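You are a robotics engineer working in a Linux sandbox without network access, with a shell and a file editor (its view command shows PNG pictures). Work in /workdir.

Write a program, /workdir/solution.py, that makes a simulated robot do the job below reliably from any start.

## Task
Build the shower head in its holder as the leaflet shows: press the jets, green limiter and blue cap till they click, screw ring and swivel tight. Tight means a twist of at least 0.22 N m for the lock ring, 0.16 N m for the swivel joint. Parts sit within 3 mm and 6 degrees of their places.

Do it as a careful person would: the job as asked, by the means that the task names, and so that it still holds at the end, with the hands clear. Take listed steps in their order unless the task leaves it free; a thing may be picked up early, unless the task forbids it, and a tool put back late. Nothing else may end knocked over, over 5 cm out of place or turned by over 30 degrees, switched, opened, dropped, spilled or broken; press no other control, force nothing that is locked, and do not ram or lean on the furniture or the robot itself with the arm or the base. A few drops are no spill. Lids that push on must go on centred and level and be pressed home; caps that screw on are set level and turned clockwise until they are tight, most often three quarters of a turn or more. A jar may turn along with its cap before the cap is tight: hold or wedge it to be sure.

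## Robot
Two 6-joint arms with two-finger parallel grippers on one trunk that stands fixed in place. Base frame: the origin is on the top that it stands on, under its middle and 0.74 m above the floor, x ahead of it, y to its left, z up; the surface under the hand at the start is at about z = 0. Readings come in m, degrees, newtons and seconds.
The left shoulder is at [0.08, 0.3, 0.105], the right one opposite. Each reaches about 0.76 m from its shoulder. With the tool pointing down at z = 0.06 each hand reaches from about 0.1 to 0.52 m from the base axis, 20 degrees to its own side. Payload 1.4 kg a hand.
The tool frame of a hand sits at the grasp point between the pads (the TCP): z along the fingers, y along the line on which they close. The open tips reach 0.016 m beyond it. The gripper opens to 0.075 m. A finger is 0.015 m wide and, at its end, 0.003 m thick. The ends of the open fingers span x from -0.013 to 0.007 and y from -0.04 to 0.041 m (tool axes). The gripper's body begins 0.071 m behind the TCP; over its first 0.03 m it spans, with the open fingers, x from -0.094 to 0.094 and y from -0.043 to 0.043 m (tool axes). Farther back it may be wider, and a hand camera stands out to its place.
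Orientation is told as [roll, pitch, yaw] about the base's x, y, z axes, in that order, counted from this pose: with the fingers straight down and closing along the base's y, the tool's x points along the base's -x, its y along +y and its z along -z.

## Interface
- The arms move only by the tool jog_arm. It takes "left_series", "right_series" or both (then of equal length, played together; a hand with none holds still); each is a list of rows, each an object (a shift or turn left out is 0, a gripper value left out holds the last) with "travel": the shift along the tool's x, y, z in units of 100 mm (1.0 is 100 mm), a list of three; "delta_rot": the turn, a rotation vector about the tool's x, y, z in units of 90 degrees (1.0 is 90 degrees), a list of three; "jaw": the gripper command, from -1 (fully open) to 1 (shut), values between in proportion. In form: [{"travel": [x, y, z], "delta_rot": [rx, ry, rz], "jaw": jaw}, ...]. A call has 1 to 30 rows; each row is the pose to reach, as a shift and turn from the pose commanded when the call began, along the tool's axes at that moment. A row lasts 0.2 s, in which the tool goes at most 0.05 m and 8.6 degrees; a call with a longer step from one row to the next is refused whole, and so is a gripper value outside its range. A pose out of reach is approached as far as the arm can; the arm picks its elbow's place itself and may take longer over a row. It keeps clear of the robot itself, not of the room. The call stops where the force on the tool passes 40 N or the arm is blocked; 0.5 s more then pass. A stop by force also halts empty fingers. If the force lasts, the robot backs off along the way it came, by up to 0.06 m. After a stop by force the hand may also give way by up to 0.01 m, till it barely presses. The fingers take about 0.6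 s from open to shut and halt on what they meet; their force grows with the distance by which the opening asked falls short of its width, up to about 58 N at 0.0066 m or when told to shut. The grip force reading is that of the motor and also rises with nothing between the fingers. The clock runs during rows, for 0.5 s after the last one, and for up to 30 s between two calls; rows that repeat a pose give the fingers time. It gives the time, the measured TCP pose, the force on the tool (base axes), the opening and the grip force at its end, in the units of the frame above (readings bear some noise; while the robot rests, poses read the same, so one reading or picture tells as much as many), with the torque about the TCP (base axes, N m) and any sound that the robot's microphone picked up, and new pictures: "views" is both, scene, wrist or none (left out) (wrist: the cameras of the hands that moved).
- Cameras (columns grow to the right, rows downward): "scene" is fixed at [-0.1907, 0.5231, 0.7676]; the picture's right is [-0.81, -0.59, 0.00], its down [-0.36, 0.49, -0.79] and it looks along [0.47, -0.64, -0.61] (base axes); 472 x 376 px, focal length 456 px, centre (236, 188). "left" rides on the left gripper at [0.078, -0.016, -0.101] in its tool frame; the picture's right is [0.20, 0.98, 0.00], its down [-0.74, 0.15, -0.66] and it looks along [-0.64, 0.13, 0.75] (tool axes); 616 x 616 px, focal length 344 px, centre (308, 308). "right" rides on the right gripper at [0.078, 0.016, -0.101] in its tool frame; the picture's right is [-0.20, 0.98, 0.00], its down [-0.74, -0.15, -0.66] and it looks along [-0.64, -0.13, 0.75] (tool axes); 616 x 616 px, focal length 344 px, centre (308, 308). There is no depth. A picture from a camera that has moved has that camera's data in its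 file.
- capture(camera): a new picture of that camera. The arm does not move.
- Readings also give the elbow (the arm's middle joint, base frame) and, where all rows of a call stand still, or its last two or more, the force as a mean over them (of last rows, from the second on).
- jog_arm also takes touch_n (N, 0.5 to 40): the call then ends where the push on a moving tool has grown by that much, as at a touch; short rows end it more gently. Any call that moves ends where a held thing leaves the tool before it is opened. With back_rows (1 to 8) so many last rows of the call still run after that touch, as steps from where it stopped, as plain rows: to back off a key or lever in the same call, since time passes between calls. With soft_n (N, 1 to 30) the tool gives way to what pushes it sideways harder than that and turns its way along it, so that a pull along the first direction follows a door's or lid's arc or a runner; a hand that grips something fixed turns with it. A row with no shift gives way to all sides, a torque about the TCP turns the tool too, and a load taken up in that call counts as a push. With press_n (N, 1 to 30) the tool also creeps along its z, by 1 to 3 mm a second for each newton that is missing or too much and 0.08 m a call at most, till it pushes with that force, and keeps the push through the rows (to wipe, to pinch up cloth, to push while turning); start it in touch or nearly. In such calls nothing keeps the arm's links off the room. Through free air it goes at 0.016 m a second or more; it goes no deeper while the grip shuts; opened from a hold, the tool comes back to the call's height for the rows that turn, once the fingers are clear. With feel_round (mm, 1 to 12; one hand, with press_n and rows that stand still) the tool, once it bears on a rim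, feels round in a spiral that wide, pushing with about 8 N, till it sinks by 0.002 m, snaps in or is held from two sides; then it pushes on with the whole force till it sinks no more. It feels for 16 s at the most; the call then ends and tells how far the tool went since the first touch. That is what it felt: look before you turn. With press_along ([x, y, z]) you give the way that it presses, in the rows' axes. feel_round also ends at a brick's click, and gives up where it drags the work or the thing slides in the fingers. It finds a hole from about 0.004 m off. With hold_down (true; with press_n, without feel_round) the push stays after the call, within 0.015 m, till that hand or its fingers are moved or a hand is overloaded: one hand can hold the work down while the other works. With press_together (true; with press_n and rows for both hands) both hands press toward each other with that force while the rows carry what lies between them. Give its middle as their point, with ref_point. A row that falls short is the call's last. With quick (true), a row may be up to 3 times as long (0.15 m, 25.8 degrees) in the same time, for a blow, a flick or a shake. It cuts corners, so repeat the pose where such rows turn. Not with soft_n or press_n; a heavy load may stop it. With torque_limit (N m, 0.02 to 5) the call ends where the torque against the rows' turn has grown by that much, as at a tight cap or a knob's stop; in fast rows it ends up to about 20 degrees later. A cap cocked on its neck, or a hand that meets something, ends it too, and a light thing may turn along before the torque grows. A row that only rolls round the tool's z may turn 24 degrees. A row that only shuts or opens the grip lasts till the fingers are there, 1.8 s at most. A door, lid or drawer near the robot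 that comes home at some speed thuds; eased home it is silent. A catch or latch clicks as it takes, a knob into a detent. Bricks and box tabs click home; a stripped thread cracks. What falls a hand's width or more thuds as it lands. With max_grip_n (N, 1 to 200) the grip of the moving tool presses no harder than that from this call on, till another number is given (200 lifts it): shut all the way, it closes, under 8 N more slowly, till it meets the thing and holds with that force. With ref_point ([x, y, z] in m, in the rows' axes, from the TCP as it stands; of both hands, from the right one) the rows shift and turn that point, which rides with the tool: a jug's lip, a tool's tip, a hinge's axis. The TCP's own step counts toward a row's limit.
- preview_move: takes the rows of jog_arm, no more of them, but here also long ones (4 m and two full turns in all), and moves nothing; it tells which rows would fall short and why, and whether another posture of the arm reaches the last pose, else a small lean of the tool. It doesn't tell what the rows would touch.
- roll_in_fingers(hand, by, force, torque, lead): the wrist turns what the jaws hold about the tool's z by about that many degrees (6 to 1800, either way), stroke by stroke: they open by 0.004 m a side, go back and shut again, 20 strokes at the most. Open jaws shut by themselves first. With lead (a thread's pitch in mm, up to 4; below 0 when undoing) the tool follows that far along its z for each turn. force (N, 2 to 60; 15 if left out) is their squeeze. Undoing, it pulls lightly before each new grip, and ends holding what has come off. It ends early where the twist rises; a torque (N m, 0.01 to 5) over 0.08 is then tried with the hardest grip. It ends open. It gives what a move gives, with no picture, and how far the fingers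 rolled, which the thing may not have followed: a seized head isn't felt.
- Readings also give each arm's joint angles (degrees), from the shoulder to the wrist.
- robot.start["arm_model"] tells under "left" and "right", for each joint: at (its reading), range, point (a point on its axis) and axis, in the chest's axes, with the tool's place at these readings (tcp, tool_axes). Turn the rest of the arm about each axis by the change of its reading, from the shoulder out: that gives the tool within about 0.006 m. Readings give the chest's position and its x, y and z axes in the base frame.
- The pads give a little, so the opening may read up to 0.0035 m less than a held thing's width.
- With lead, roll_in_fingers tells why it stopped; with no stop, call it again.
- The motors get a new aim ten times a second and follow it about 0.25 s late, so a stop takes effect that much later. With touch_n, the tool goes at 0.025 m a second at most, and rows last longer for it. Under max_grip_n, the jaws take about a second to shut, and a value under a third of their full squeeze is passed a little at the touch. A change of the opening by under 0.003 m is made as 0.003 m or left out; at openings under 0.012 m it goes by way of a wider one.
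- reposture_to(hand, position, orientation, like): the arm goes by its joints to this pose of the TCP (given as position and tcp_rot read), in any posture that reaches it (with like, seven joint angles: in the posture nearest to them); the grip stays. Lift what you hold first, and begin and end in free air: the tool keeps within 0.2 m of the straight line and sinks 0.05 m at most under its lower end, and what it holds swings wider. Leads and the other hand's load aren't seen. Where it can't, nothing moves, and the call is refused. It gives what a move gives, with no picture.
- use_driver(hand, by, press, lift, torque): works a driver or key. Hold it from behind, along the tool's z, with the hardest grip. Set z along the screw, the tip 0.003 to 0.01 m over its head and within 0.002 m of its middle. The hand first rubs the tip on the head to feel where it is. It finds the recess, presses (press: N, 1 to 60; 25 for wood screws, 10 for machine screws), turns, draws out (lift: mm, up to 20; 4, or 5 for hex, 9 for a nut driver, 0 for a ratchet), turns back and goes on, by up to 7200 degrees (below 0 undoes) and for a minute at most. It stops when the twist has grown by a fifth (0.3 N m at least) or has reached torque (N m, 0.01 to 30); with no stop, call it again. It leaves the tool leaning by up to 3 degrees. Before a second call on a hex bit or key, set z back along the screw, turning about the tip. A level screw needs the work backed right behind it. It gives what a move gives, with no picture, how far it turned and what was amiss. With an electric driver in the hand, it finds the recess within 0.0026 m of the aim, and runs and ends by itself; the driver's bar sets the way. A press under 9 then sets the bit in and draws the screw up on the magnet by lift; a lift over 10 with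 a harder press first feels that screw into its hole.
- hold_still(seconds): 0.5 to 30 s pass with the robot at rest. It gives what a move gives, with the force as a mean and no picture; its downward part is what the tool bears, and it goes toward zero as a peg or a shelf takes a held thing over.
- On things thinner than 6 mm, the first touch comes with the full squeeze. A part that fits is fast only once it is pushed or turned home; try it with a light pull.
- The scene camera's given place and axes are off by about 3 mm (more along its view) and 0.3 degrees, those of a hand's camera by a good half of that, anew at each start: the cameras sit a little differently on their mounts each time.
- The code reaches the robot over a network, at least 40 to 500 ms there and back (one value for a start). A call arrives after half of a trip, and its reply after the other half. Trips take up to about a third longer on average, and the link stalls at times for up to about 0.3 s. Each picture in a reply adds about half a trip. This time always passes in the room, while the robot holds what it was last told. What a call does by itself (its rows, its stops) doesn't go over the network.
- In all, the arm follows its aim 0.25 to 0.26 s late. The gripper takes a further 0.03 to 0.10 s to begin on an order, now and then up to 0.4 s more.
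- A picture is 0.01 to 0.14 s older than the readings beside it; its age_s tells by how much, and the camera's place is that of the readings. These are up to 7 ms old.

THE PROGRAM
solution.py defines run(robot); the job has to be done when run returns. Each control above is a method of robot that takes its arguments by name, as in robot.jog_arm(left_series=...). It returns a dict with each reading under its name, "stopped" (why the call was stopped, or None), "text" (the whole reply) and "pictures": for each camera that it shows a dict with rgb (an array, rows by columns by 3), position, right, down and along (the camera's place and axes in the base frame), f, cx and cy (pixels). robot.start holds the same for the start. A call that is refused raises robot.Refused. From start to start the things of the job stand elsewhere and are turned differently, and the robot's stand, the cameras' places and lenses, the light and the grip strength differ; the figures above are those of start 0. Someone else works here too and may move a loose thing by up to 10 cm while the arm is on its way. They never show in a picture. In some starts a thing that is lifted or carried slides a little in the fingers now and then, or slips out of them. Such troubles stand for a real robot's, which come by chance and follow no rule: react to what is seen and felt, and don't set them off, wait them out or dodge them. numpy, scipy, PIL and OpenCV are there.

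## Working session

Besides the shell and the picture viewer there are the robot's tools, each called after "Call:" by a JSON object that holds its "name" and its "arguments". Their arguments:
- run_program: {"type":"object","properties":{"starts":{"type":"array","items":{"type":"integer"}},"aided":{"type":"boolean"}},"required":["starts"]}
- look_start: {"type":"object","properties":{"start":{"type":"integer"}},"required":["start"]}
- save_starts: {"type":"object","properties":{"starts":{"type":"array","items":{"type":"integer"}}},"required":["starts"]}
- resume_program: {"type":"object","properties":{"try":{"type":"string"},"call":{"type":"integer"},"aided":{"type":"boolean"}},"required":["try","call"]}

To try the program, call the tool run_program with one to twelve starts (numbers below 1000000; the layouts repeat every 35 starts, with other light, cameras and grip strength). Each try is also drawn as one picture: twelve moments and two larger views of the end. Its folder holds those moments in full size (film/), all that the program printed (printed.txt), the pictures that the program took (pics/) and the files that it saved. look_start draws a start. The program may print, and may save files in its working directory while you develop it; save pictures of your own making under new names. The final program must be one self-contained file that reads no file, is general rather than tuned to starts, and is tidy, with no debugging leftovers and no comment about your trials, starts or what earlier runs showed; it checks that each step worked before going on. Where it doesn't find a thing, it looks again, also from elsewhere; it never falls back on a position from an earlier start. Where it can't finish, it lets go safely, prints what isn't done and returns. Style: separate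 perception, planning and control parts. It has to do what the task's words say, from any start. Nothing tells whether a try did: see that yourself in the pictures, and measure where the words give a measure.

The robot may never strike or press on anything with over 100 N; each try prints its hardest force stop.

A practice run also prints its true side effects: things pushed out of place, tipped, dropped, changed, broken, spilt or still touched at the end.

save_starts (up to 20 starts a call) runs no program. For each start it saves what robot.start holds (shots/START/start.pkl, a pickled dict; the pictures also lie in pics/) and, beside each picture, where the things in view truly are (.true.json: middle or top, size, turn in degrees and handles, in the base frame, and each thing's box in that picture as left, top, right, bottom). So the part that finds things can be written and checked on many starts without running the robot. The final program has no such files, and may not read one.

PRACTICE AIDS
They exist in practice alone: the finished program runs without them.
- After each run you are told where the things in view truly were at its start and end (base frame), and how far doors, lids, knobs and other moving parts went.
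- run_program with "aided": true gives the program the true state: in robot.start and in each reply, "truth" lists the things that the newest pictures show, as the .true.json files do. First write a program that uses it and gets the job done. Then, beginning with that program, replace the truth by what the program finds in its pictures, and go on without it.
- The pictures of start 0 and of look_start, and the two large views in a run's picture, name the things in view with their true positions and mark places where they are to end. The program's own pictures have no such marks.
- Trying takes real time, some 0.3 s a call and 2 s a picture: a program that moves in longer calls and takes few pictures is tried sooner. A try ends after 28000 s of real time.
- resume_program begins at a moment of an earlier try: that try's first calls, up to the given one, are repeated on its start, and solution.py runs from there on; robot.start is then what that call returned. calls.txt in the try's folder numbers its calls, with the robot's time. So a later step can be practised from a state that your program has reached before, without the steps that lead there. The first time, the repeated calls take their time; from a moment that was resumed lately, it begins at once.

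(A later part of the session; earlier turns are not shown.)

```bash
cd /workdir; cat src/e_scene.py src/f_space.py src/g_plan.py
```

```text
class Scene:
    """What is known of the bench: the holder with what is built on it, the leaflet, and the loose parts."""

    CELL = 0.015

    def __init__(self):
        self.holder = self.leaflet = self.cells = self.unseen = None
        self.loose, self.built, self.palettes, self.plate = [], [], {}, np.eye(4)
        self.leaflet_doubt = spread((12, 12, 0.1), (0.1, 0.1, 2))

    def settle(self, holder, leaflet):
        """Takes the fixtures' poses, and lays a grid of cells over the bench."""
        self.holder = holder if carry(inverse(holder), leaflet[:3, 3])[0] > 0 else holder @ about(UP, 180)
        self.leaflet = leaflet
        xs, ys = np.meshgrid(*(np.arange(low, high, self.CELL) for low, high in zip(BENCH_LOW, BENCH_HIGH)))
        self.cells = carry(self.holder, np.c_[xs.ravel(), ys.ravel(), np.zeros(xs.size)])
        self.unseen = np.ones(xs.shape, bool)

    def masks(self, picture):
        if picture.camera not in self.palettes:
            self.palettes[picture.camera] = Palette(picture)
        if picture.masks is None:
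            picture.masks = self.palettes[picture.camera].masks(picture)
        return picture.masks

    def screens(self):
        """The bodies that may hide something, with their poses."""
        return [(HOLDER, self.holder), (LEAFLET, self.leaflet), *((part.kind.body, part.pose) for part in self.built)]

    def fixtures(self):
        """The solids of everything that isn't loose, with their poses."""
        return [(HOLDER_HULL + WALLS, self.holder), (LEAFLET.solids, self.leaflet),
                *((part.kind.hull, part.pose) for part in self.built)]

    def over_bench(self, points, margin=0.0):
        flat = carry(inverse(self.holder), points)[..., :2]
        return ((flat > BENCH_LOW + margin) & (flat < BENCH_HIGH - margin)).all(-1)

    def in_sight(self, eye, spots, balls, held=()):
        """Whether spots of the bench can be seen past the fixtures, the robot and what it holds."""
        clear = self.over_bench(spots) & (spots[:, 2] < 2 * self.CELL)
        for solids, pose in self.fixtures() + [(thing.kind.hull, thing.pose) for thing in held]:
            back = inverse(pose)
            clear[clear] = ~blocked(solids, carry(back, eye), carry(back, spots[clear]), 4 * MM)
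        rays, offsets = spots[clear] - eye, balls[:, :3] - eye
        along = (rays / np.linalg.norm(rays, axis=1, keepdims=True)) @ offsets.T
        clear[clear] = ((offsets ** 2).sum(1) - along.clip(0) ** 2 > (balls[:, 3] + 6 * MM) ** 2).all(1)
        return clear

    def clear_view(self, picture, balls, held):
        """The mask of the pixels that show the bench or what lies loose on it."""
        columns, rows = picture.size // 4
        spots = picture.on_level(np.stack(np.meshgrid(range(columns), range(rows)), -1).reshape(-1, 2) * 4 + 1.5)
        clear = self.in_sight(picture.pose[:3, 3], spots, balls, held).reshape(rows, columns)
        return cv2.resize(clear.astype(np.uint8), picture.size, interpolation=cv2.INTER_NEAREST) & ~picture.covered

    def cells_shown(self, picture, camera, balls, held=()):
        """Which cells of the bench such a picture shows well, all round, from a camera pose."""
        points = carry(inverse(camera), self.cells)
        shown = picture.shows(points) & (np.linalg.norm(points, axis=1) < min(0.62, 2.4 * camera[2, 3]))
        shown[shown] = self.in_sight(camera[:3, 3], self.cells[shown], balls, held)
        return cv2.erode(shown.reshape(self.unseen.shape).astype(np.uint8), np.ones((3, 3), np.uint8)) > 0

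    def refine_leaflet(self, picture):
        match = locate(picture, LEAFLET, self.leaflet, self.leaflet_doubt + picture.doubt(self.leaflet))
        if match.quality > 0.45 and match.count > 40:
            information = np.linalg.inv(np.eye(6) + match.information @ picture.doubt(self.leaflet)) @ match.information
            seen = picture.pose @ match.pose
            self.leaflet = stance(seen[:3, 3] * (1, 1, 0), bearing(seen[:, 0]))
            self.leaflet_doubt = np.linalg.inv(np.linalg.inv(self.leaflet_doubt) + information)

    def update(self, picture, balls, held=()):
        """Forgets the parts whose places the picture shows bare, and notes the parts that it shows."""
        masks, clear = self.masks(picture), self.clear_view(picture, balls, held)
        self.unseen &= ~self.cells_shown(picture, picture.pose, balls, held)
        for thing in self.loose[:]:
            if self.share(picture, thing, "bench", clear) > 0.75:
                self.loose.remove(thing)
        for colour in dict.fromkeys(kind.colour for kind in KINDS):
            mask = masks[colour] & clear
            if colour == "pale":
                mask = cv2.morphologyEx(mask, cv2.MORPH_OPEN, np.ones((3, 3), np.uint8))
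                mask = cv2.morphologyEx(mask, cv2.MORPH_CLOSE, np.ones((5, 5), np.uint8))
            for pixels in blobs(mask, 60 if colour == "pale" else 20):
                thing = Patch(picture, pixels, clear).explain([k for k in KINDS if k.colour == colour], self.screens())
                if thing and thing.merit > 1:
                    self.note(thing)

    def share(self, picture, thing, colour, clear):
        """The share of a thing's outline that has this colour; nothing if too little of it is in view."""
        if carry(inverse(picture.pose), thing.place)[2] < 0.03:
            return 0.0
        outline = silhouette(picture, thing.kind, thing.pose)
        inside = (fill_hull(np.zeros(clear.shape, np.uint8), outline) & clear) > 0
        if inside.sum() < max(0.4 * cv2.contourArea(cv2.convexHull(outline.astype(np.float32))), 25):
            return 0.0
        return self.masks(picture)[colour][inside].mean()

    def note(self, thing):
        """Adds a sighting unless a better one holds its place. A piece of a large part may look like a small one."""
        rivals = [other for other in self.loose if other.kind.colour == thing.kind.colour
                  and length(other.place - thing.place) < max(0.8 * (other.kind.radius + thing.kind.radius), 0.024)]
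        if all(thing.merit > 0.8 * other.merit * (other.kind.radius / thing.kind.radius) ** 1.5 for other in rivals):
            self.loose = [other for other in self.loose if other not in rivals] + [thing]

    def forget(self, thing):
        self.loose = [other for other in self.loose if other is not thing]

    def of_kind(self, kind):
        return [thing for thing in self.loose if thing.kind is kind]
# =============================================================================
# Planning: free space and routes through it
# =============================================================================

def row_of_balls(start, end, radius, count):
    return np.c_[np.linspace(start, end, count), np.full(count, radius)]


FINGER_BALLS = np.vstack([
    row_of_balls((4, 1.5, 14.5), (4, 5.5, -10), 2, 5), row_of_balls((-4.5, 1.5, 14.5), (-27, 2, -10), 2, 6),
    row_of_balls((3, 8, -17), (2, 22, -52), 4, 5), row_of_balls((-32, 3, -18), (-86, 10, -68), 4, 9),
    row_of_balls((-12, 5, -20), (-40, 14, -58), 6, 4), row_of_balls((0, 20, -66), (-84, 20, -70), 8, 5)])
PALM_BALLS = np.vstack([
    *(row_of_balls((x, -34, -81), (x, 34, -81), 12, 4) for x in (-6, -31, -57, -83)),
    row_of_balls((-44, 0, -105), (-44, 0, -165), 36, 3), row_of_balls((0, 4, -122), (62, 13, -114), 9, 4),
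    [(84, 16, -108, 17)]])
STAND_BALLS = np.vstack([row_of_balls((0, 0, 0), (-40, 0, 400), 42, 11), [(0, 0, 10, 58)],
                         *(row_of_balls((x, y - 90, 0), (x, y + 90, 0), 16, 8) for x in (38, 82) for y in (-300, 300))]) * MM


def hand_balls(side, width, load):
    """Balls (x, y, z, radius) in the tool's frame that fill a hand and what it holds."""
    parts = [PALM_BALLS * (1, 1 if side == "right" else -1, 1, 1) * MM]
    parts += [(FINGER_BALLS + (0, width / MM / 2, 0, 0)) * (1, finger, 1, 1) * MM for finger in (1, -1)]
    if load:
        parts.append(np.c_[carry(load.pose, load.kind.cloud), np.full(len(load.kind.cloud), 1 * MM)])
    return np.vstack(parts)


def arm_balls(calibration, joints, hand):
    """The balls of an arm in the world: of its hand and wrist, its links, and its stand and upper arm."""
    linkage = calibration.linkage
    points, axes, tool = linkage.chain(joints + calibration.errors(joints))
    root, shoulder, elbow, knuckle, centre, _ = points
    outer = np.vstack([np.c_[carry(tool @ calibration.tool, hand[:, :3]), hand[:, 3]],
                       (*(centre - axes[4] * linkage.sign * 0.05), 0.042)])
    links = np.c_[elbow + np.linspace(-0.2, 1, 7)[:, None] * (knuckle - elbow), np.full(7, 0.05)]
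    inner = np.vstack([np.c_[root + np.outer((-0.09, -0.04, 0.01), UP), np.full(3, 0.068)],
                       np.c_[shoulder + np.outer((0.25, 0.4, 0.55, 0.7), elbow - shoulder), np.full(4, 0.05)]])
    return [np.c_[carry(calibration.stand, balls[:, :3]), balls[:, 3]] for balls in (outer, links, inner)]


def gap_between(balls, others):
    squares = (balls[:, :3] ** 2).sum(1)[:, None] + (others[:, :3] ** 2).sum(1)
    return (np.sqrt(np.abs(squares - 2 * balls[:, :3] @ others[:, :3].T)) - balls[:, 3:] - others[:, 3]).min()


class Space:
    """What an arm has to keep clear of: the table, convex solids, and balls."""

    def __init__(self, things, balls):
        normals, limits = [UP[None]], [np.zeros(1)]
        for solids, pose in things:
            for own_normals, own_limits in solids:
                normals.append(own_normals @ pose[:3, :3].T)
                limits.append(own_limits + normals[-1] @ pose[:3, 3])
        self.firsts = np.cumsum([0] + [len(each) for each in limits[:-1]])
        self.normals, self.limits, self.balls = np.vstack(normals), np.concatenate(limits), balls

    def distances(self, points):
        """How far each point is from each solid, at least; the table comes first."""
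        return np.maximum.reduceat(self.normals @ points.T - self.limits[:, None], self.firsts)

    def gaps(self, balls):
        """The least distance from these balls to the table, and to everything else."""
        to_solids = (self.distances(balls[:, :3]) - balls[:, 3]).min(1)
        return to_solids[0], min(to_solids[1:].min(initial=1), gap_between(balls, self.balls))


class Router:
    """Finds routes in joint space for one arm with a given opening and load."""

    REACH = np.array([0.45, 0.45, 0.4, 0.25, 0.18, 0.12]) * math.pi / 180

    def __init__(self, calibration, space, width, load=None):
        self.calibration, self.space = calibration, space
        self.hand = hand_balls(calibration.linkage.side, width, load)
        self.random = np.random.default_rng(0)

    def gaps(self, joints):
        """The arm's distance from the bench, and from everything else."""
        outer, links, inner = arm_balls(self.calibration, joints, self.hand)
        to_table, to_others = self.space.gaps(np.vstack([outer, links]))
        return np.array([to_table, min(to_others, gap_between(outer, inner))])

    def span(self, one, other):
        return np.linalg.norm((other - one) * self.REACH, axis=-1)

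    def route(self, start, goal, margins):
        """Joint positions from start to goal; the margins narrow toward an end that is tighter."""
        ends = [(joints, self.gaps(joints) - 2 * MM) for joints in (start, goal)]

        def spare(joints):
            needed = np.min([margins, *(gaps + 0.15 * self.span(end, joints) for end, gaps in ends)], axis=0)
            return (self.gaps(joints) - needed).min()

        def free(one, other):
            done, whole = 0.0, self.span(one, other)
            while done < whole:
                left = spare(one + (other - one) * done / whole)
                if left < 0:
                    return False
                done += max(left * 0.7, 6 * MM)
            return True

        if free(start, goal):
            return [goal]
        trees = [[[start]], [[goal]]]
        low, high = Linkage.LOW + (5, 30, 30, 60, 30, 5), Linkage.HIGH - (5, 30, 25, 3, 30, 5)
        for attempt in range(900):
            near = start + (goal - start) * self.random.uniform()
            spread = np.array([8, 14, 14, 14, 8, 12]) * (0.5 + attempt / 60)
            via = np.clip(near + self.random.normal(size=6) * np.minimum(spread, 50), low, high)
            if spare(via) < 0:
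                continue
            joins = []
            for tree in trees:
                nearest = sorted(tree, key=lambda branch: len(branch) * 0.04 + self.span(branch[-1], via))[:2]
                joins.append(next((branch for branch in nearest if free(branch[-1], via)), None))
                if joins[-1]:
                    tree.append(joins[-1] + [via])
            if all(joins):
                return self.shortened(joins[0] + [via] + joins[1][::-1], free)[1:]
        raise Trouble("no free route for the arm")

    @staticmethod
    def shortened(points, free):
        for share, index in itertools.product((1, 0.5, 0.5, 0.3), range(1, len(points) - 1)):
            before, point, after = points[index - 1:index + 2]
            moved = point + ((before + after) / 2 - point) * share
            if free(before, moved) and free(moved, after):
                points[index] = moved
        return points
# =============================================================================
# Planning: views, grasps and places to set things down
# =============================================================================

OPEN = 0.075
HOVER = 0.05
DRAWN_IN = np.array([0.0, -38, 104, 84, 90, 0])

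# A way to take a part: the tool's pose, the tilt between the tool and the part's axis, and how easy it is.
Grasp = namedtuple("Grasp", "arm thing tool tilt ease")
# A way to put a part in: its yaw, how far it can be turned clockwise from there, and how easy that is.
Entry = namedtuple("Entry", "yaw stroke ease")


def holding(kind, tilt):
    """A part's pose in the frame of a tool that holds it, tilted from its axis about the closing line."""
    angle = math.radians(tilt)
    height = kind.tip_height + (6 * abs(math.cos(angle)) + 5.5 * abs(math.sin(angle))) * MM
    return inverse(shift(UP * height) @ hand_turn(0, tilt) @ shift((0, 0, -10 * MM)))


def opening_for(kind):
    return min(OPEN, kind.grip_width + 0.022)


def spins(pose):
    """The pose turned about the part's own axis in all the ways that keep its y axis level."""
    if abs(pose[2, 2]) > 0.9:
        return [pose @ about(UP, spin) for spin in range(0, 360, 12)]
    level = math.degrees(math.atan2(pose[2, 1], pose[2, 0]))
    return [pose @ about(UP, level + spin) for spin in (0, 180)]


def tilt_of(pose):
    return angle_between(pose[:3, 2], UP)


class Planner:
    TILTS = (10, 0, 20, -10, 30, -20, 38, -30, 45)

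    def __init__(self, scene, arms):
        self.scene, self.arms = scene, arms
        self.random = np.random.default_rng(0)

    def robot_balls(self, arm=None):
        """The balls of the robot, but for those of the given arm."""
        return np.vstack([STAND_BALLS, *(balls for other in self.arms if other is not arm
                                         for balls in other.balls(other.joints))])

    def in_the_way(self, arm, joints):
        """The balls of the robot that may show in the pictures of an arm's camera."""
        return np.vstack([self.robot_balls(arm), *arm.balls(joints)[1:]])

    def space(self, balls, without=None):
        loose = [(thing.kind.hull, thing.pose) for thing in self.scene.loose if thing is not without]
        return Space(self.scene.fixtures() + loose, balls)

    def router(self, arm, width, load=None, without=None):
        """A router for an arm; the other one is drawn in before this one moves."""
        others = [balls for other in self.arms if other is not arm for balls in other.balls(other.parking)]
        return Router(arm.calibration, self.space(np.vstack([STAND_BALLS, *others]), without), width, load)

    # ---- views

    def view(self, router, point, distance, yaw, lean, gaps=(0.07, 0.04)):
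        """Joints from which the camera looks at a point past the fingers, near a wished yaw and lean; or None."""
        calibration, linkage = router.calibration, router.calibration.linkage
        back = shift(-calibration.mount[:3, 3] - distance * unit((-0.36, -0.05 * linkage.sign, 1)))
        wishes = sorted(itertools.product(range(-100, 101, 20), range(-20, 61, 10)),
                        key=lambda wish: abs(wish[0] - yaw) / 3 + abs(wish[1] - lean))
        for yaw, lean in wishes:
            joints = calibration.solve(shift(point) @ hand_turn(bearing(point - linkage.root) + yaw, lean) @ back)
            if linkage.room(joints) > 3 and (router.gaps(joints) > gaps).all():
                return joints
        return None

    def search_view(self, wanted, favoured):
        """The arm and the joints that show most of the wanted cells of the bench."""
        best = 0.0, None, None
        aims = self.scene.cells[self.random.choice(wanted.size, 14, p=wanted.ravel() / wanted.sum())]
        for arm in self.arms:
            router = self.router(arm, OPEN)
            for point in aims:
                joints = self.view(router, point, self.random.uniform(0.26, 0.4), self.random.uniform(-70, 70), 10)
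                if joints is not None:
                    camera, balls = arm.calibration.camera(joints), self.in_the_way(arm, joints)
                    gain = wanted[self.scene.cells_shown(arm.first_picture, camera, balls)].sum()
                    best = max(best, (gain if arm is favoured else 0.4 * gain, arm, joints), key=lambda entry: entry[0])
        return best[1:]

    def parking(self, arm):
        router = self.router(arm, OPEN)
        choices = [DRAWN_IN + (swing, 0, 0, 0, 0, 0) for swing in (-30, -15, 0, 15, 30)]
        return max(choices, key=lambda joints: min(router.gaps(joints)[1], 0.035))

    # ---- grasps

    @staticmethod
    def ease(router, tool, rises, least_gap=3 * MM):
        """How easy a tool pose is for an arm, with the way up from it; -inf if it can't be had."""
        calibration = router.calibration
        joints = [calibration.solve(shift(UP * rise) @ tool) for rise in (0, *rises)]
        room = min(map(calibration.linkage.room, joints))
        if room < 1.5:
            return -math.inf
        gaps = np.array([router.gaps(each) for each in joints])
        if gaps[0, 0] < 1.5 * MM or gaps[:, 1].min() < least_gap:
            return -math.inf
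        return (min(gaps[1:, 1].min(), 0.014) / MM + min(gaps[1, 0], 0.018) / MM / 2 + min(room, 10) / 2
                - abs(joints[0][5]) / 30 - abs(joints[0][4] - 90) / 15)

    def grasps(self, arm, thing, tilt, router=None):
        """The ways for an arm to take a part at this tilt, easiest first."""
        router = router or self.router(arm, opening_for(thing.kind), without=thing)
        tools = [pose @ inverse(holding(thing.kind, tilt)) for pose in spins(thing.pose)]
        found = [Grasp(arm, thing, tool, tilt, self.ease(router, tool, (0.01, HOVER))) for tool in tools if tool[2, 2] < -0.4]
        return sorted((grasp for grasp in found if grasp.ease > -math.inf), key=lambda grasp: -grasp.ease)

    def hover_height(self, step):
        """How high a part's foot is held over its place before it goes in."""
        tops = [part.pose[2, 3] + part.kind.height for part in self.scene.built]
        return (step.mouth if step.spot.any() else max([94 * MM, *tops])) + 0.022

    def entry(self, arm, step, held, router=None):
        """The easiest way to put a held part in, or None."""
        router = router or self.router(arm, step.kind.grip_width + 0.016)
        spot, hover = carry(self.scene.holder, step.spot) + UP * step.home, self.hover_height(step) - step.home
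        yaws = bearing(self.scene.holder[:, 0]) + np.arange(0, 360, 90 if step.kind.square else 10)
        eases = np.array([self.ease(router, stance(spot, yaw) @ inverse(held), (0.01, hover), 0.3 * MM) for yaw in yaws])
        entries = []
        for count in range(3, 13) if step.fixing == "screw" else (0,):
            worst = np.min([np.roll(eases, back) for back in range(count + 1)], axis=0)
            entries.append(Entry(yaws[worst.argmax()], count * 10, worst.max() + count * 0.8))
        best = max(entries, key=lambda entry: entry.ease)
        return best if best.ease > -math.inf else None

    def direct_grasp(self, arm, thing, step):
        """The easiest grasp with which the arm can both take the part and put it in, or None."""
        if not thing.upright:
            return None
        taking = self.router(arm, opening_for(thing.kind), without=thing)
        putting = self.router(arm, thing.kind.grip_width + 0.016, without=thing)
        best, highest = None, -math.inf
        for tilt in self.TILTS:
            for grasp in self.grasps(arm, thing, tilt, taking)[:6 if thing.kind.square else 1]:
                entry = self.entry(arm, step, inverse(grasp.tool) @ thing.pose, putting)
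                score = grasp.ease + entry.ease - abs(tilt - 5) / 5 if entry else -math.inf
                if score > highest:
                    best, highest = grasp, score
        return best

    # ---- setting down

    def free_spots(self, thing, builder):
        """Spots of the bench with room for a part, the handiest for the building arm first."""
        spots = self.scene.cells.reshape(*self.scene.unseen.shape, 3)[::2, ::2].reshape(-1, 3)
        space = self.space(STAND_BALLS, thing)
        points = spots + UP * 0.008
        room = space.distances(points)[1:].min(0)
        room = np.minimum(room, (np.linalg.norm(points[:, None] - space.balls[:, :3], axis=2) - space.balls[:, 3]).min(1))
        room -= thing.kind.radius
        reach = np.linalg.norm((spots - builder.linkage.root)[:, :2], axis=1)
        cost = np.abs(reach - 0.3) + 0.25 * np.linalg.norm(spots - thing.place, axis=1) - 4 * np.minimum(room, 0.07)
        usable = (room > 0.015) & self.scene.over_bench(spots, 0.1) & (reach > 0.17) & (reach < 0.56)
        return spots[usable][np.argsort(cost[usable])]

    def set_down(self, arm, thing, held, rest, builder, handy):
        """A resting pose in which the arm can leave a part that it holds so, and which is handy; or None."""
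        router, tried = self.router(arm, opening_for(thing.kind), without=thing), 0
        for spot in self.free_spots(thing, builder):
            facing = bearing(spot - arm.linkage.root)
            poses = [stance(spot, facing + yaw) @ spun for yaw in range(0, 360, 20)
                     for spun in (spins(rest) if abs(rest[2, 2]) < 0.9 else [rest])]
            eases = np.array([self.ease(router, pose @ inverse(held), (0.01, HOVER), 8 * MM) for pose in poses])
            for index in np.argsort(-eases)[:1 if abs(rest[2, 2]) > 0.9 else 6]:
                if eases[index] > -math.inf:
                    tried += 1
                    if handy(Thing(thing.kind, poses[index]), thing):
                        return poses[index]
            if tried > 25:
                break
        return None

    def handy_for(self, builder, step):
        """A test of whether the building arm gets on with a part that rests so."""
        def handy(thing, former):
            router = self.router(builder, opening_for(thing.kind), without=former)
            tilts = self.TILTS if thing.upright else self.tilts_between(thing.pose, np.eye(4))
            return any(self.grasps(builder, thing, tilt, router)
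                       and (not thing.upright or self.entry(builder, step, holding(thing.kind, tilt))) for tilt in tilts)
        return handy

    def tilts_between(self, one, other):
        """The tilts of a grasp that may serve for two resting poses."""
        if max(tilt_of(one), tilt_of(other)) < 20:
            return self.TILTS
        low, high = sorted((tilt_of(one), tilt_of(other)))
        return [sign * tilt for tilt in np.linspace(high - 52, low + 52, 3 if high - low > 45 else 7) for sign in (1, -1)]

    def relay(self, builder, thing, step):
        """A grasp and a resting pose that bring a part nearer to being put in, or None."""
        handy = self.handy_for(builder, step)
        for rest, arm in itertools.product(thing.kind.rests, sorted(self.arms, key=lambda arm: arm is not builder)):
            if abs(tilt_of(rest) - tilt_of(thing.pose)) > 110:
                continue
            router = self.router(arm, opening_for(thing.kind), without=thing)
            grasps = [grasp for tilt in self.tilts_between(thing.pose, rest)
                      for grasp in self.grasps(arm, thing, tilt, router)[:1]]
            for grasp in sorted(grasps, key=lambda grasp: angle_between(grasp.tool[:3, 2], -UP) / 5 - grasp.ease)[:4]:
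                pose = self.set_down(arm, thing, holding(thing.kind, grasp.tilt), rest, builder, handy)
                if pose is not None:
                    return grasp, rest
        return None
```

```bash
cd /workdir; cat src/h_arm.py src/i_hand.py
```

```text
# =============================================================================
# Control: one arm
# =============================================================================

class Arm:
    """Moves an arm by its true pose, making up for the friction and play of its joints."""

    PLAY = np.array([0.17, 0.05, 0.03, 0.04, 0.07, 0.05])
    LAG = np.array([0.27, 0.52, 0.44, 0.42, 0.42, 0.38])
    STIFFNESS = np.array([80.0, 80, 80, 10, 10, 10])

    def __init__(self, robot, side):
        self.robot, self.side, self.linkage = robot, side, Linkage(side)
        self.opening, self.load, self.sounds, self.parking = OPEN, None, [], DRAWN_IN
        told = pose_from_reading(robot.start[f"{side}_position"], robot.start[f"{side}_tcp_rot"])
        self.aim = self.linkage.solve(told)
        self.note(robot.start)
        picture = Picture(robot.start["pictures"][side], side)
        self.calibration = Calibration(self.linkage, measure_mount(side, picture, self.width, inverse(told) @ picture.told))
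        self.first_picture = self.picture()

    def note(self, reply):
        side, self.reply = self.side, reply
        reading = self.linkage.solve(pose_from_reading(reply[f"{side}_position"], reply[f"{side}_tcp_rot"]))
        self.reading = np.delete(reply[f"{side}_joint angles"], 2) if reading is None else reading
        self.joints = self.reading - self.PLAY * np.clip((self.aim - self.reading) / (0.55 * self.LAG), -1, 1)
        self.width, self.torque = reply[f"{side}_width"], np.array(reply[f"{side}_torque"])
        self.sounds += re.findall(r"heard: (.*)", reply.get("text") or "")

    def call(self, control, **arguments):
        try:
            return getattr(self.robot, control)(**arguments)
        except self.robot.Refused as refusal:
            raise Trouble(f"the robot refused a move ({refusal})") from None

    @property
    def pose(self):
        return self.calibration.pose(self.joints)

    def balls(self, joints):
        return arm_balls(self.calibration, joints, hand_balls(self.side, self.width, self.load))

    def picture(self):
        """What the hand's camera shows now."""
        if self.side not in (self.reply.get("pictures") or {}):
            self.reply = {**self.reply, "pictures": self.call("capture", camera=self.side)["pictures"]}
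        return HandPicture(self.reply["pictures"][self.side], self.calibration, self.joints, self.width)

    def send(self, aims, look=False, **options):
        """Plays joint aims as rows; True if all of them ran."""
        aims = self.paced(aims, 0.045)
        for first in range(0, len(aims), 30):
            batch, back = aims[first:first + 30], inverse(self.linkage.pose(self.aim))
            steps = [untwist(back @ self.linkage.pose(aim)) for aim in batch]
            rows = [{"travel": (step[:3] * 10).tolist(), "delta_rot": (step[3:] * 2 / math.pi).tolist(),
                     "jaw": 1 - 2 * self.opening / OPEN} for step in steps]
            views = "wrist" if look and first + 30 >= len(aims) else "none"
            reply = self.call("jog_arm", **{f"{self.side}_series": rows}, views=views, **options)
            self.aim = batch[-1]
            self.note(reply)
            cut_short = bool(reply["stopped"]) or "out of reach" in reply["text"]
            if "commanded pose is now the measured one" in reply["text"]:
                self.aim = self.reading
            elif cut_short:
                self.take_aim()
            self.check_load()
            if cut_short:
                return False
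        return True

    def check_load(self):
        if self.load and self.width < self.load.kind.grip_width - 0.0065:
            load, self.load = self.load, None
            raise Missing(Thing(load.kind, self.pose @ load.pose), "slipped out of the fingers")

    def take_aim(self):
        """Makes the robot's aim known again; the hand must be in free air."""
        self.aim = np.clip(self.reading, Linkage.LOW + 0.5, Linkage.HIGH - 0.5)
        position, orientation = reading_from_pose(self.linkage.pose(self.aim))
        self.note(self.call("reposture_to", hand=self.side, position=position, orientation=orientation))

    def aims_for(self, goals):
        """Aims that lead each joint's goal by what it trails when it moves that way."""
        aims, aim, at = [], self.aim, self.joints
        for goal in goals:
            moving = np.abs(goal - at) > 0.06
            lead = np.sign(goal - at) * (self.LAG + self.PLAY)
            aim, at = np.where(moving, goal + lead, aim), np.where(moving, goal, at)
            aims.append(np.clip(aim, Linkage.LOW + 0.2, Linkage.HIGH - 0.2))
        return aims

    def paced(self, aims, stride):
        """The aims with others between them, so that no row is longer than the stride or turns too far."""
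        rows = []
        for one, other in zip([self.aim, *aims], aims):
            count = 1
            while True:
                stops = np.linspace(one, other, count + 1)
                poses = [self.linkage.pose(stop) for stop in stops]
                steps = [untwist(inverse(a) @ b) for a, b in zip(poses, poses[1:])]
                excess = max(max(length(step[:3]) / stride, length(step[3:]) / 0.14) for step in steps)
                if excess <= 1:
                    break
                count = max(count + 1, int(count * excess))
            rows += list(stops[1:])
        return rows

    def follow(self, goals, stride=0.03, look=False):
        """Passes through joint goals in free air."""
        rows = self.paced(self.aims_for(goals), stride)
        if not self.send(rows + rows[-1:] * int(look), look):
            raise Trouble(f"the {self.side} arm was stopped on its way")

    def joints_for(self, pose):
        joints = self.calibration.solve(pose)
        if self.linkage.room(joints) < -0.5:
            raise Trouble(f"a pose is out of the {self.side} arm's reach")
        return joints

    def move_straight(self, pose, look=False):
        start = self.pose
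        step = untwist(inverse(start) @ pose)
        count = 1 + int(max(length(step[:3]) / 0.008, length(step[3:]) / 0.1))
        self.follow([self.joints_for(between(start, pose, (index + 1) / count)) for index in range(count)], look=look)

    def glide_down(self, pose, rise):
        """Comes down to a pose after a short run-up, so that each joint arrives from one side only."""
        goals = [self.joints_for(shift(UP * height) @ pose) for height in np.linspace(rise, 0, 2 + round(rise / 0.003))]
        way = np.where(goals[-1] >= goals[0], 1, -1)
        lead = way * (self.LAG + self.PLAY)
        self.send([goals[0] - lead - way * 0.25] * 2 + [goals[0] + lead] + [goal + lead for goal in goals])

    def approach(self, pose, rise=0.006):
        """Glides down till the fingertips are where this pose has them."""
        offset, tips = UP * MM, (0, 0, 0.016)
        for _ in range(4):
            self.glide_down(shift(offset) @ pose, rise)
            miss = carry(self.pose, tips) - carry(pose, tips)
            if length(miss[:2]) < 1 * MM and abs(miss[2]) < 0.7 * MM:
                break
            offset = offset - 0.7 * np.clip(miss, -3 * MM, 3 * MM)

    def pushing(self, aim, point, force):
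        """The aim that adds a force at a point to this one."""
        jacobian = self.linkage.jacobian(aim + self.calibration.errors(aim), carry(inverse(self.calibration.stand), point))
        return aim + np.degrees(force @ jacobian[:3] / self.STIFFNESS)

    def relax(self):
        self.send([self.reading] * 2)

    def grip(self, opening):
        self.opening = opening
        self.send([self.aim] * 2)
# =============================================================================
# Control: looking, taking and setting down
# =============================================================================

def squared_up(held, kind):
    """A part's pose in the tool's frame once the closing pads have centred it."""
    band = UP * (kind.tip_height + 4 * MM)
    held = turning(held[:3, 2], held[:3, 2] * (1, 0, 1), carry(held, band)) @ held
    held = shift(-Y * carry(held, band)[1]) @ held
    return held if kind.square else held @ about(UP, bearing(held[1, :2]) - 90)


class Hand(Arm):
    """An arm that looks about, finds its way and handles parts."""

    def __init__(self, robot, side, scene):
        super().__init__(robot, side)
        self.scene, self.planner = scene, None

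    @property
    def held(self):
        """What the hand holds, with its pose in the world."""
        return [Thing(self.load.kind, self.pose @ self.load.pose)] if self.load else []

    def screens(self):
        return self.scene.screens() + [(thing.kind.body, thing.pose) for thing in self.held]

    def draw_in(self):
        """From the starting pose to above the arm's own stand."""
        self.follow([self.joints - (0, 42, 0, 0, 0, 0)])
        self.take_aim()
        self.follow([DRAWN_IN])

    def calibrate(self, picture):
        """Learns from the holder if the picture shows it; gives its pose as seen from here, or None."""
        holder = self.scene.holder
        screens = self.screens()[1:] if self.scene.leaflet is not None else []
        match = locate(picture, HOLDER, holder, picture.doubt(holder) + spread(0.7, 0.2), screens)
        if match.quality < 0.55 or match.count < (60 if len(self.calibration.views) > 3 else 150):
            return None
        self.calibration.learn(picture.joints, match, holder)
        return picture.pose @ match.pose

    def survey(self, picture):
        self.scene.update(picture, self.planner.in_the_way(self, self.joints), self.held)

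    def look(self):
        picture = self.picture()
        self.calibrate(picture)
        self.survey(picture)
        return picture

    def travel(self, joints, look=True):
        """Goes to a joint goal, high over the bench and clear of all that is known."""
        router = self.planner.router(self, max(self.width, self.opening), self.load)
        margin = 0.022 if len(self.calibration.views) > 2 else 0.045
        self.follow(router.route(self.joints, joints, (0.06, margin)), look=look)

    def park(self):
        if np.abs(self.joints - self.parking).max() > 3:
            self.travel(self.parking, look=False)

    def get_bearings(self):
        """Calibrates the arm by looking at the holder from all sides."""
        pictures, middle = [], self.scene.holder[:3, 3] + UP * 0.02
        far = max(0.0, length(middle - self.linkage.root) - 0.5)
        for yaw, lean, distance in ((0, 25, 0.33), (-60, 10, 0.28), (-30, 35, 0.25), (30, 0, 0.26), (70, 25, 0.27),
                                    (-20, 0, 0.3), (40, 35, 0.3), (0, 15, 0.22)):
            joints = self.planner.view(self.planner.router(self, OPEN), middle, distance + far, yaw, lean, (0.08, 0.045))
            if joints is not None and len(self.calibration.views) < 5:
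                self.travel(joints)
                pictures.append(self.picture())
                self.calibrate(pictures[-1])
        if len(self.calibration.views) < 2:
            raise Trouble(f"the {self.side} hand doesn't see the holder")
        for picture in pictures:
            self.scene.refine_leaflet(picture)
        for picture in pictures:
            self.scene.update(picture, self.planner.in_the_way(self, picture.joints))

    def rise(self, height, look=False):
        """Goes straight up, as far as the arm can."""
        for share in (1, 0.7, 0.45, 0.2):
            pose = shift(UP * height * share) @ self.pose
            if self.linkage.room(self.calibration.solve(pose)) > 0.5:
                return self.move_straight(pose, look)

    def hover_over(self, grasp):
        """Goes over a part and looks; gives the part as now seen if it still lies as the grasp expects."""
        planned = grasp.thing
        self.opening = opening_for(planned.kind)
        self.travel(self.joints_for(shift(UP * HOVER) @ grasp.tool))
        planned.merit *= 0.3
        picture = self.look()
        near = [thing for thing in self.scene.of_kind(planned.kind) if length(thing.place - planned.place) < 0.04]
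        if not near:
            raise Missing(planned, "has been moved")
        thing = min(near, key=lambda thing: length(thing.place - planned.place))
        turned = angle_between(thing.pose[:3, 2], planned.pose[:3, 2])
        return (thing, picture) if length(thing.place - planned.place) < 0.008 and turned < 10 else (None, None)

    def close_on(self, grasp, thing, picture):
        """Goes down over a part, following it by eye, and shuts the fingers on it."""
        kind, planned = thing.kind, grasp.thing
        estimate = Estimate(kind.body, thing.pose, on_bench(thing.pose, 1.5, 4) + picture.doubt(thing.pose))
        self.scene.forget(thing)

        def tool_pose():
            if not estimate.refine(picture, self.scene.screens()):
                raise Missing(thing, "isn't where it was seen")
            lying = abs(planned.pose[2, 2]) < 0.9
            yaw = bearing(estimate.pose[:, 2]) - bearing(planned.pose[:, 2]) if lying else 0
            return stance(carry(estimate.pose, kind.middle), yaw) @ shift(-planned.place) @ grasp.tool

        self.move_straight(shift(UP * 0.016) @ tool_pose(), look=True)
        picture = self.picture()
        goal = tool_pose()
        for _ in range(2):
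            self.approach(goal)
            picture = self.picture()
            goal = tool_pose()
            if length((goal - self.pose)[:3, 3]) < 1.8 * MM:
                break
        held = squared_up(inverse(self.pose) @ estimate.pose, kind)
        self.shut_on(Thing(kind, held))

    def shut_on(self, load):
        self.grip(0)
        if abs(self.width + 1.5 * MM - load.kind.grip_width) > 4 * MM:
            self.grip(opening_for(load.kind))
            raise Missing(Thing(load.kind, self.pose @ load.pose), "wasn't gripped as planned")
        self.load = load

    def watch_load(self, picture):
        """Measures how the part sits between the pads, along which it may have slid and turned."""
        kind, held, tool = self.load.kind, self.load.pose, self.pose
        screens, pads = self.scene.screens(), (0, 0, 0.011)

        def fitted(pose, millimetres, degrees):
            in_pads = np.kron(np.eye(2), pose[:3, :3])
            doubt = in_pads.T @ spread((millimetres, 0.4, millimetres), (0.7, degrees, 1.5)) @ in_pads
            return locate(picture, kind.body, tool @ pose, doubt, screens)

        match = fitted(held, 0.9, 1)
        slid = max((fitted(about(Y, turn, pads) @ held, 2.5, 5) for turn in (0, -9, 9)), key=lambda each: each.quality)
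        match = slid if slid.quality > match.quality + 0.1 else match
        if match.quality > 0.3:
            self.load = Thing(kind, self.calibration.mount @ match.pose)

    def lift(self):
        self.rise(HOVER, look=True)
        self.watch_load(self.picture())

    def let_go(self, opening=None):
        self.relax()
        load, self.load = self.load, None
        self.grip(opening or opening_for(load.kind))

    def put_down(self, pose):
        """Lowers the held part onto the bench till it stands, and leaves it."""
        kind = self.load.kind
        for depth in np.arange(2.5, 14, 2.5) * MM:
            goal = shift(-UP * depth) @ pose @ inverse(self.load.pose)
            self.glide_down(goal, depth + 0.008)
            if (self.pose - goal)[2, 3] > 1.5 * MM:
                break
        placed = shift((self.held[0].pose - pose)[:3, 3] * (1, 1, 0)) @ pose
        self.let_go()
        self.scene.loose.append(Thing(kind, placed, 10))
        self.rise(HOVER, look=True)
        self.look()
```

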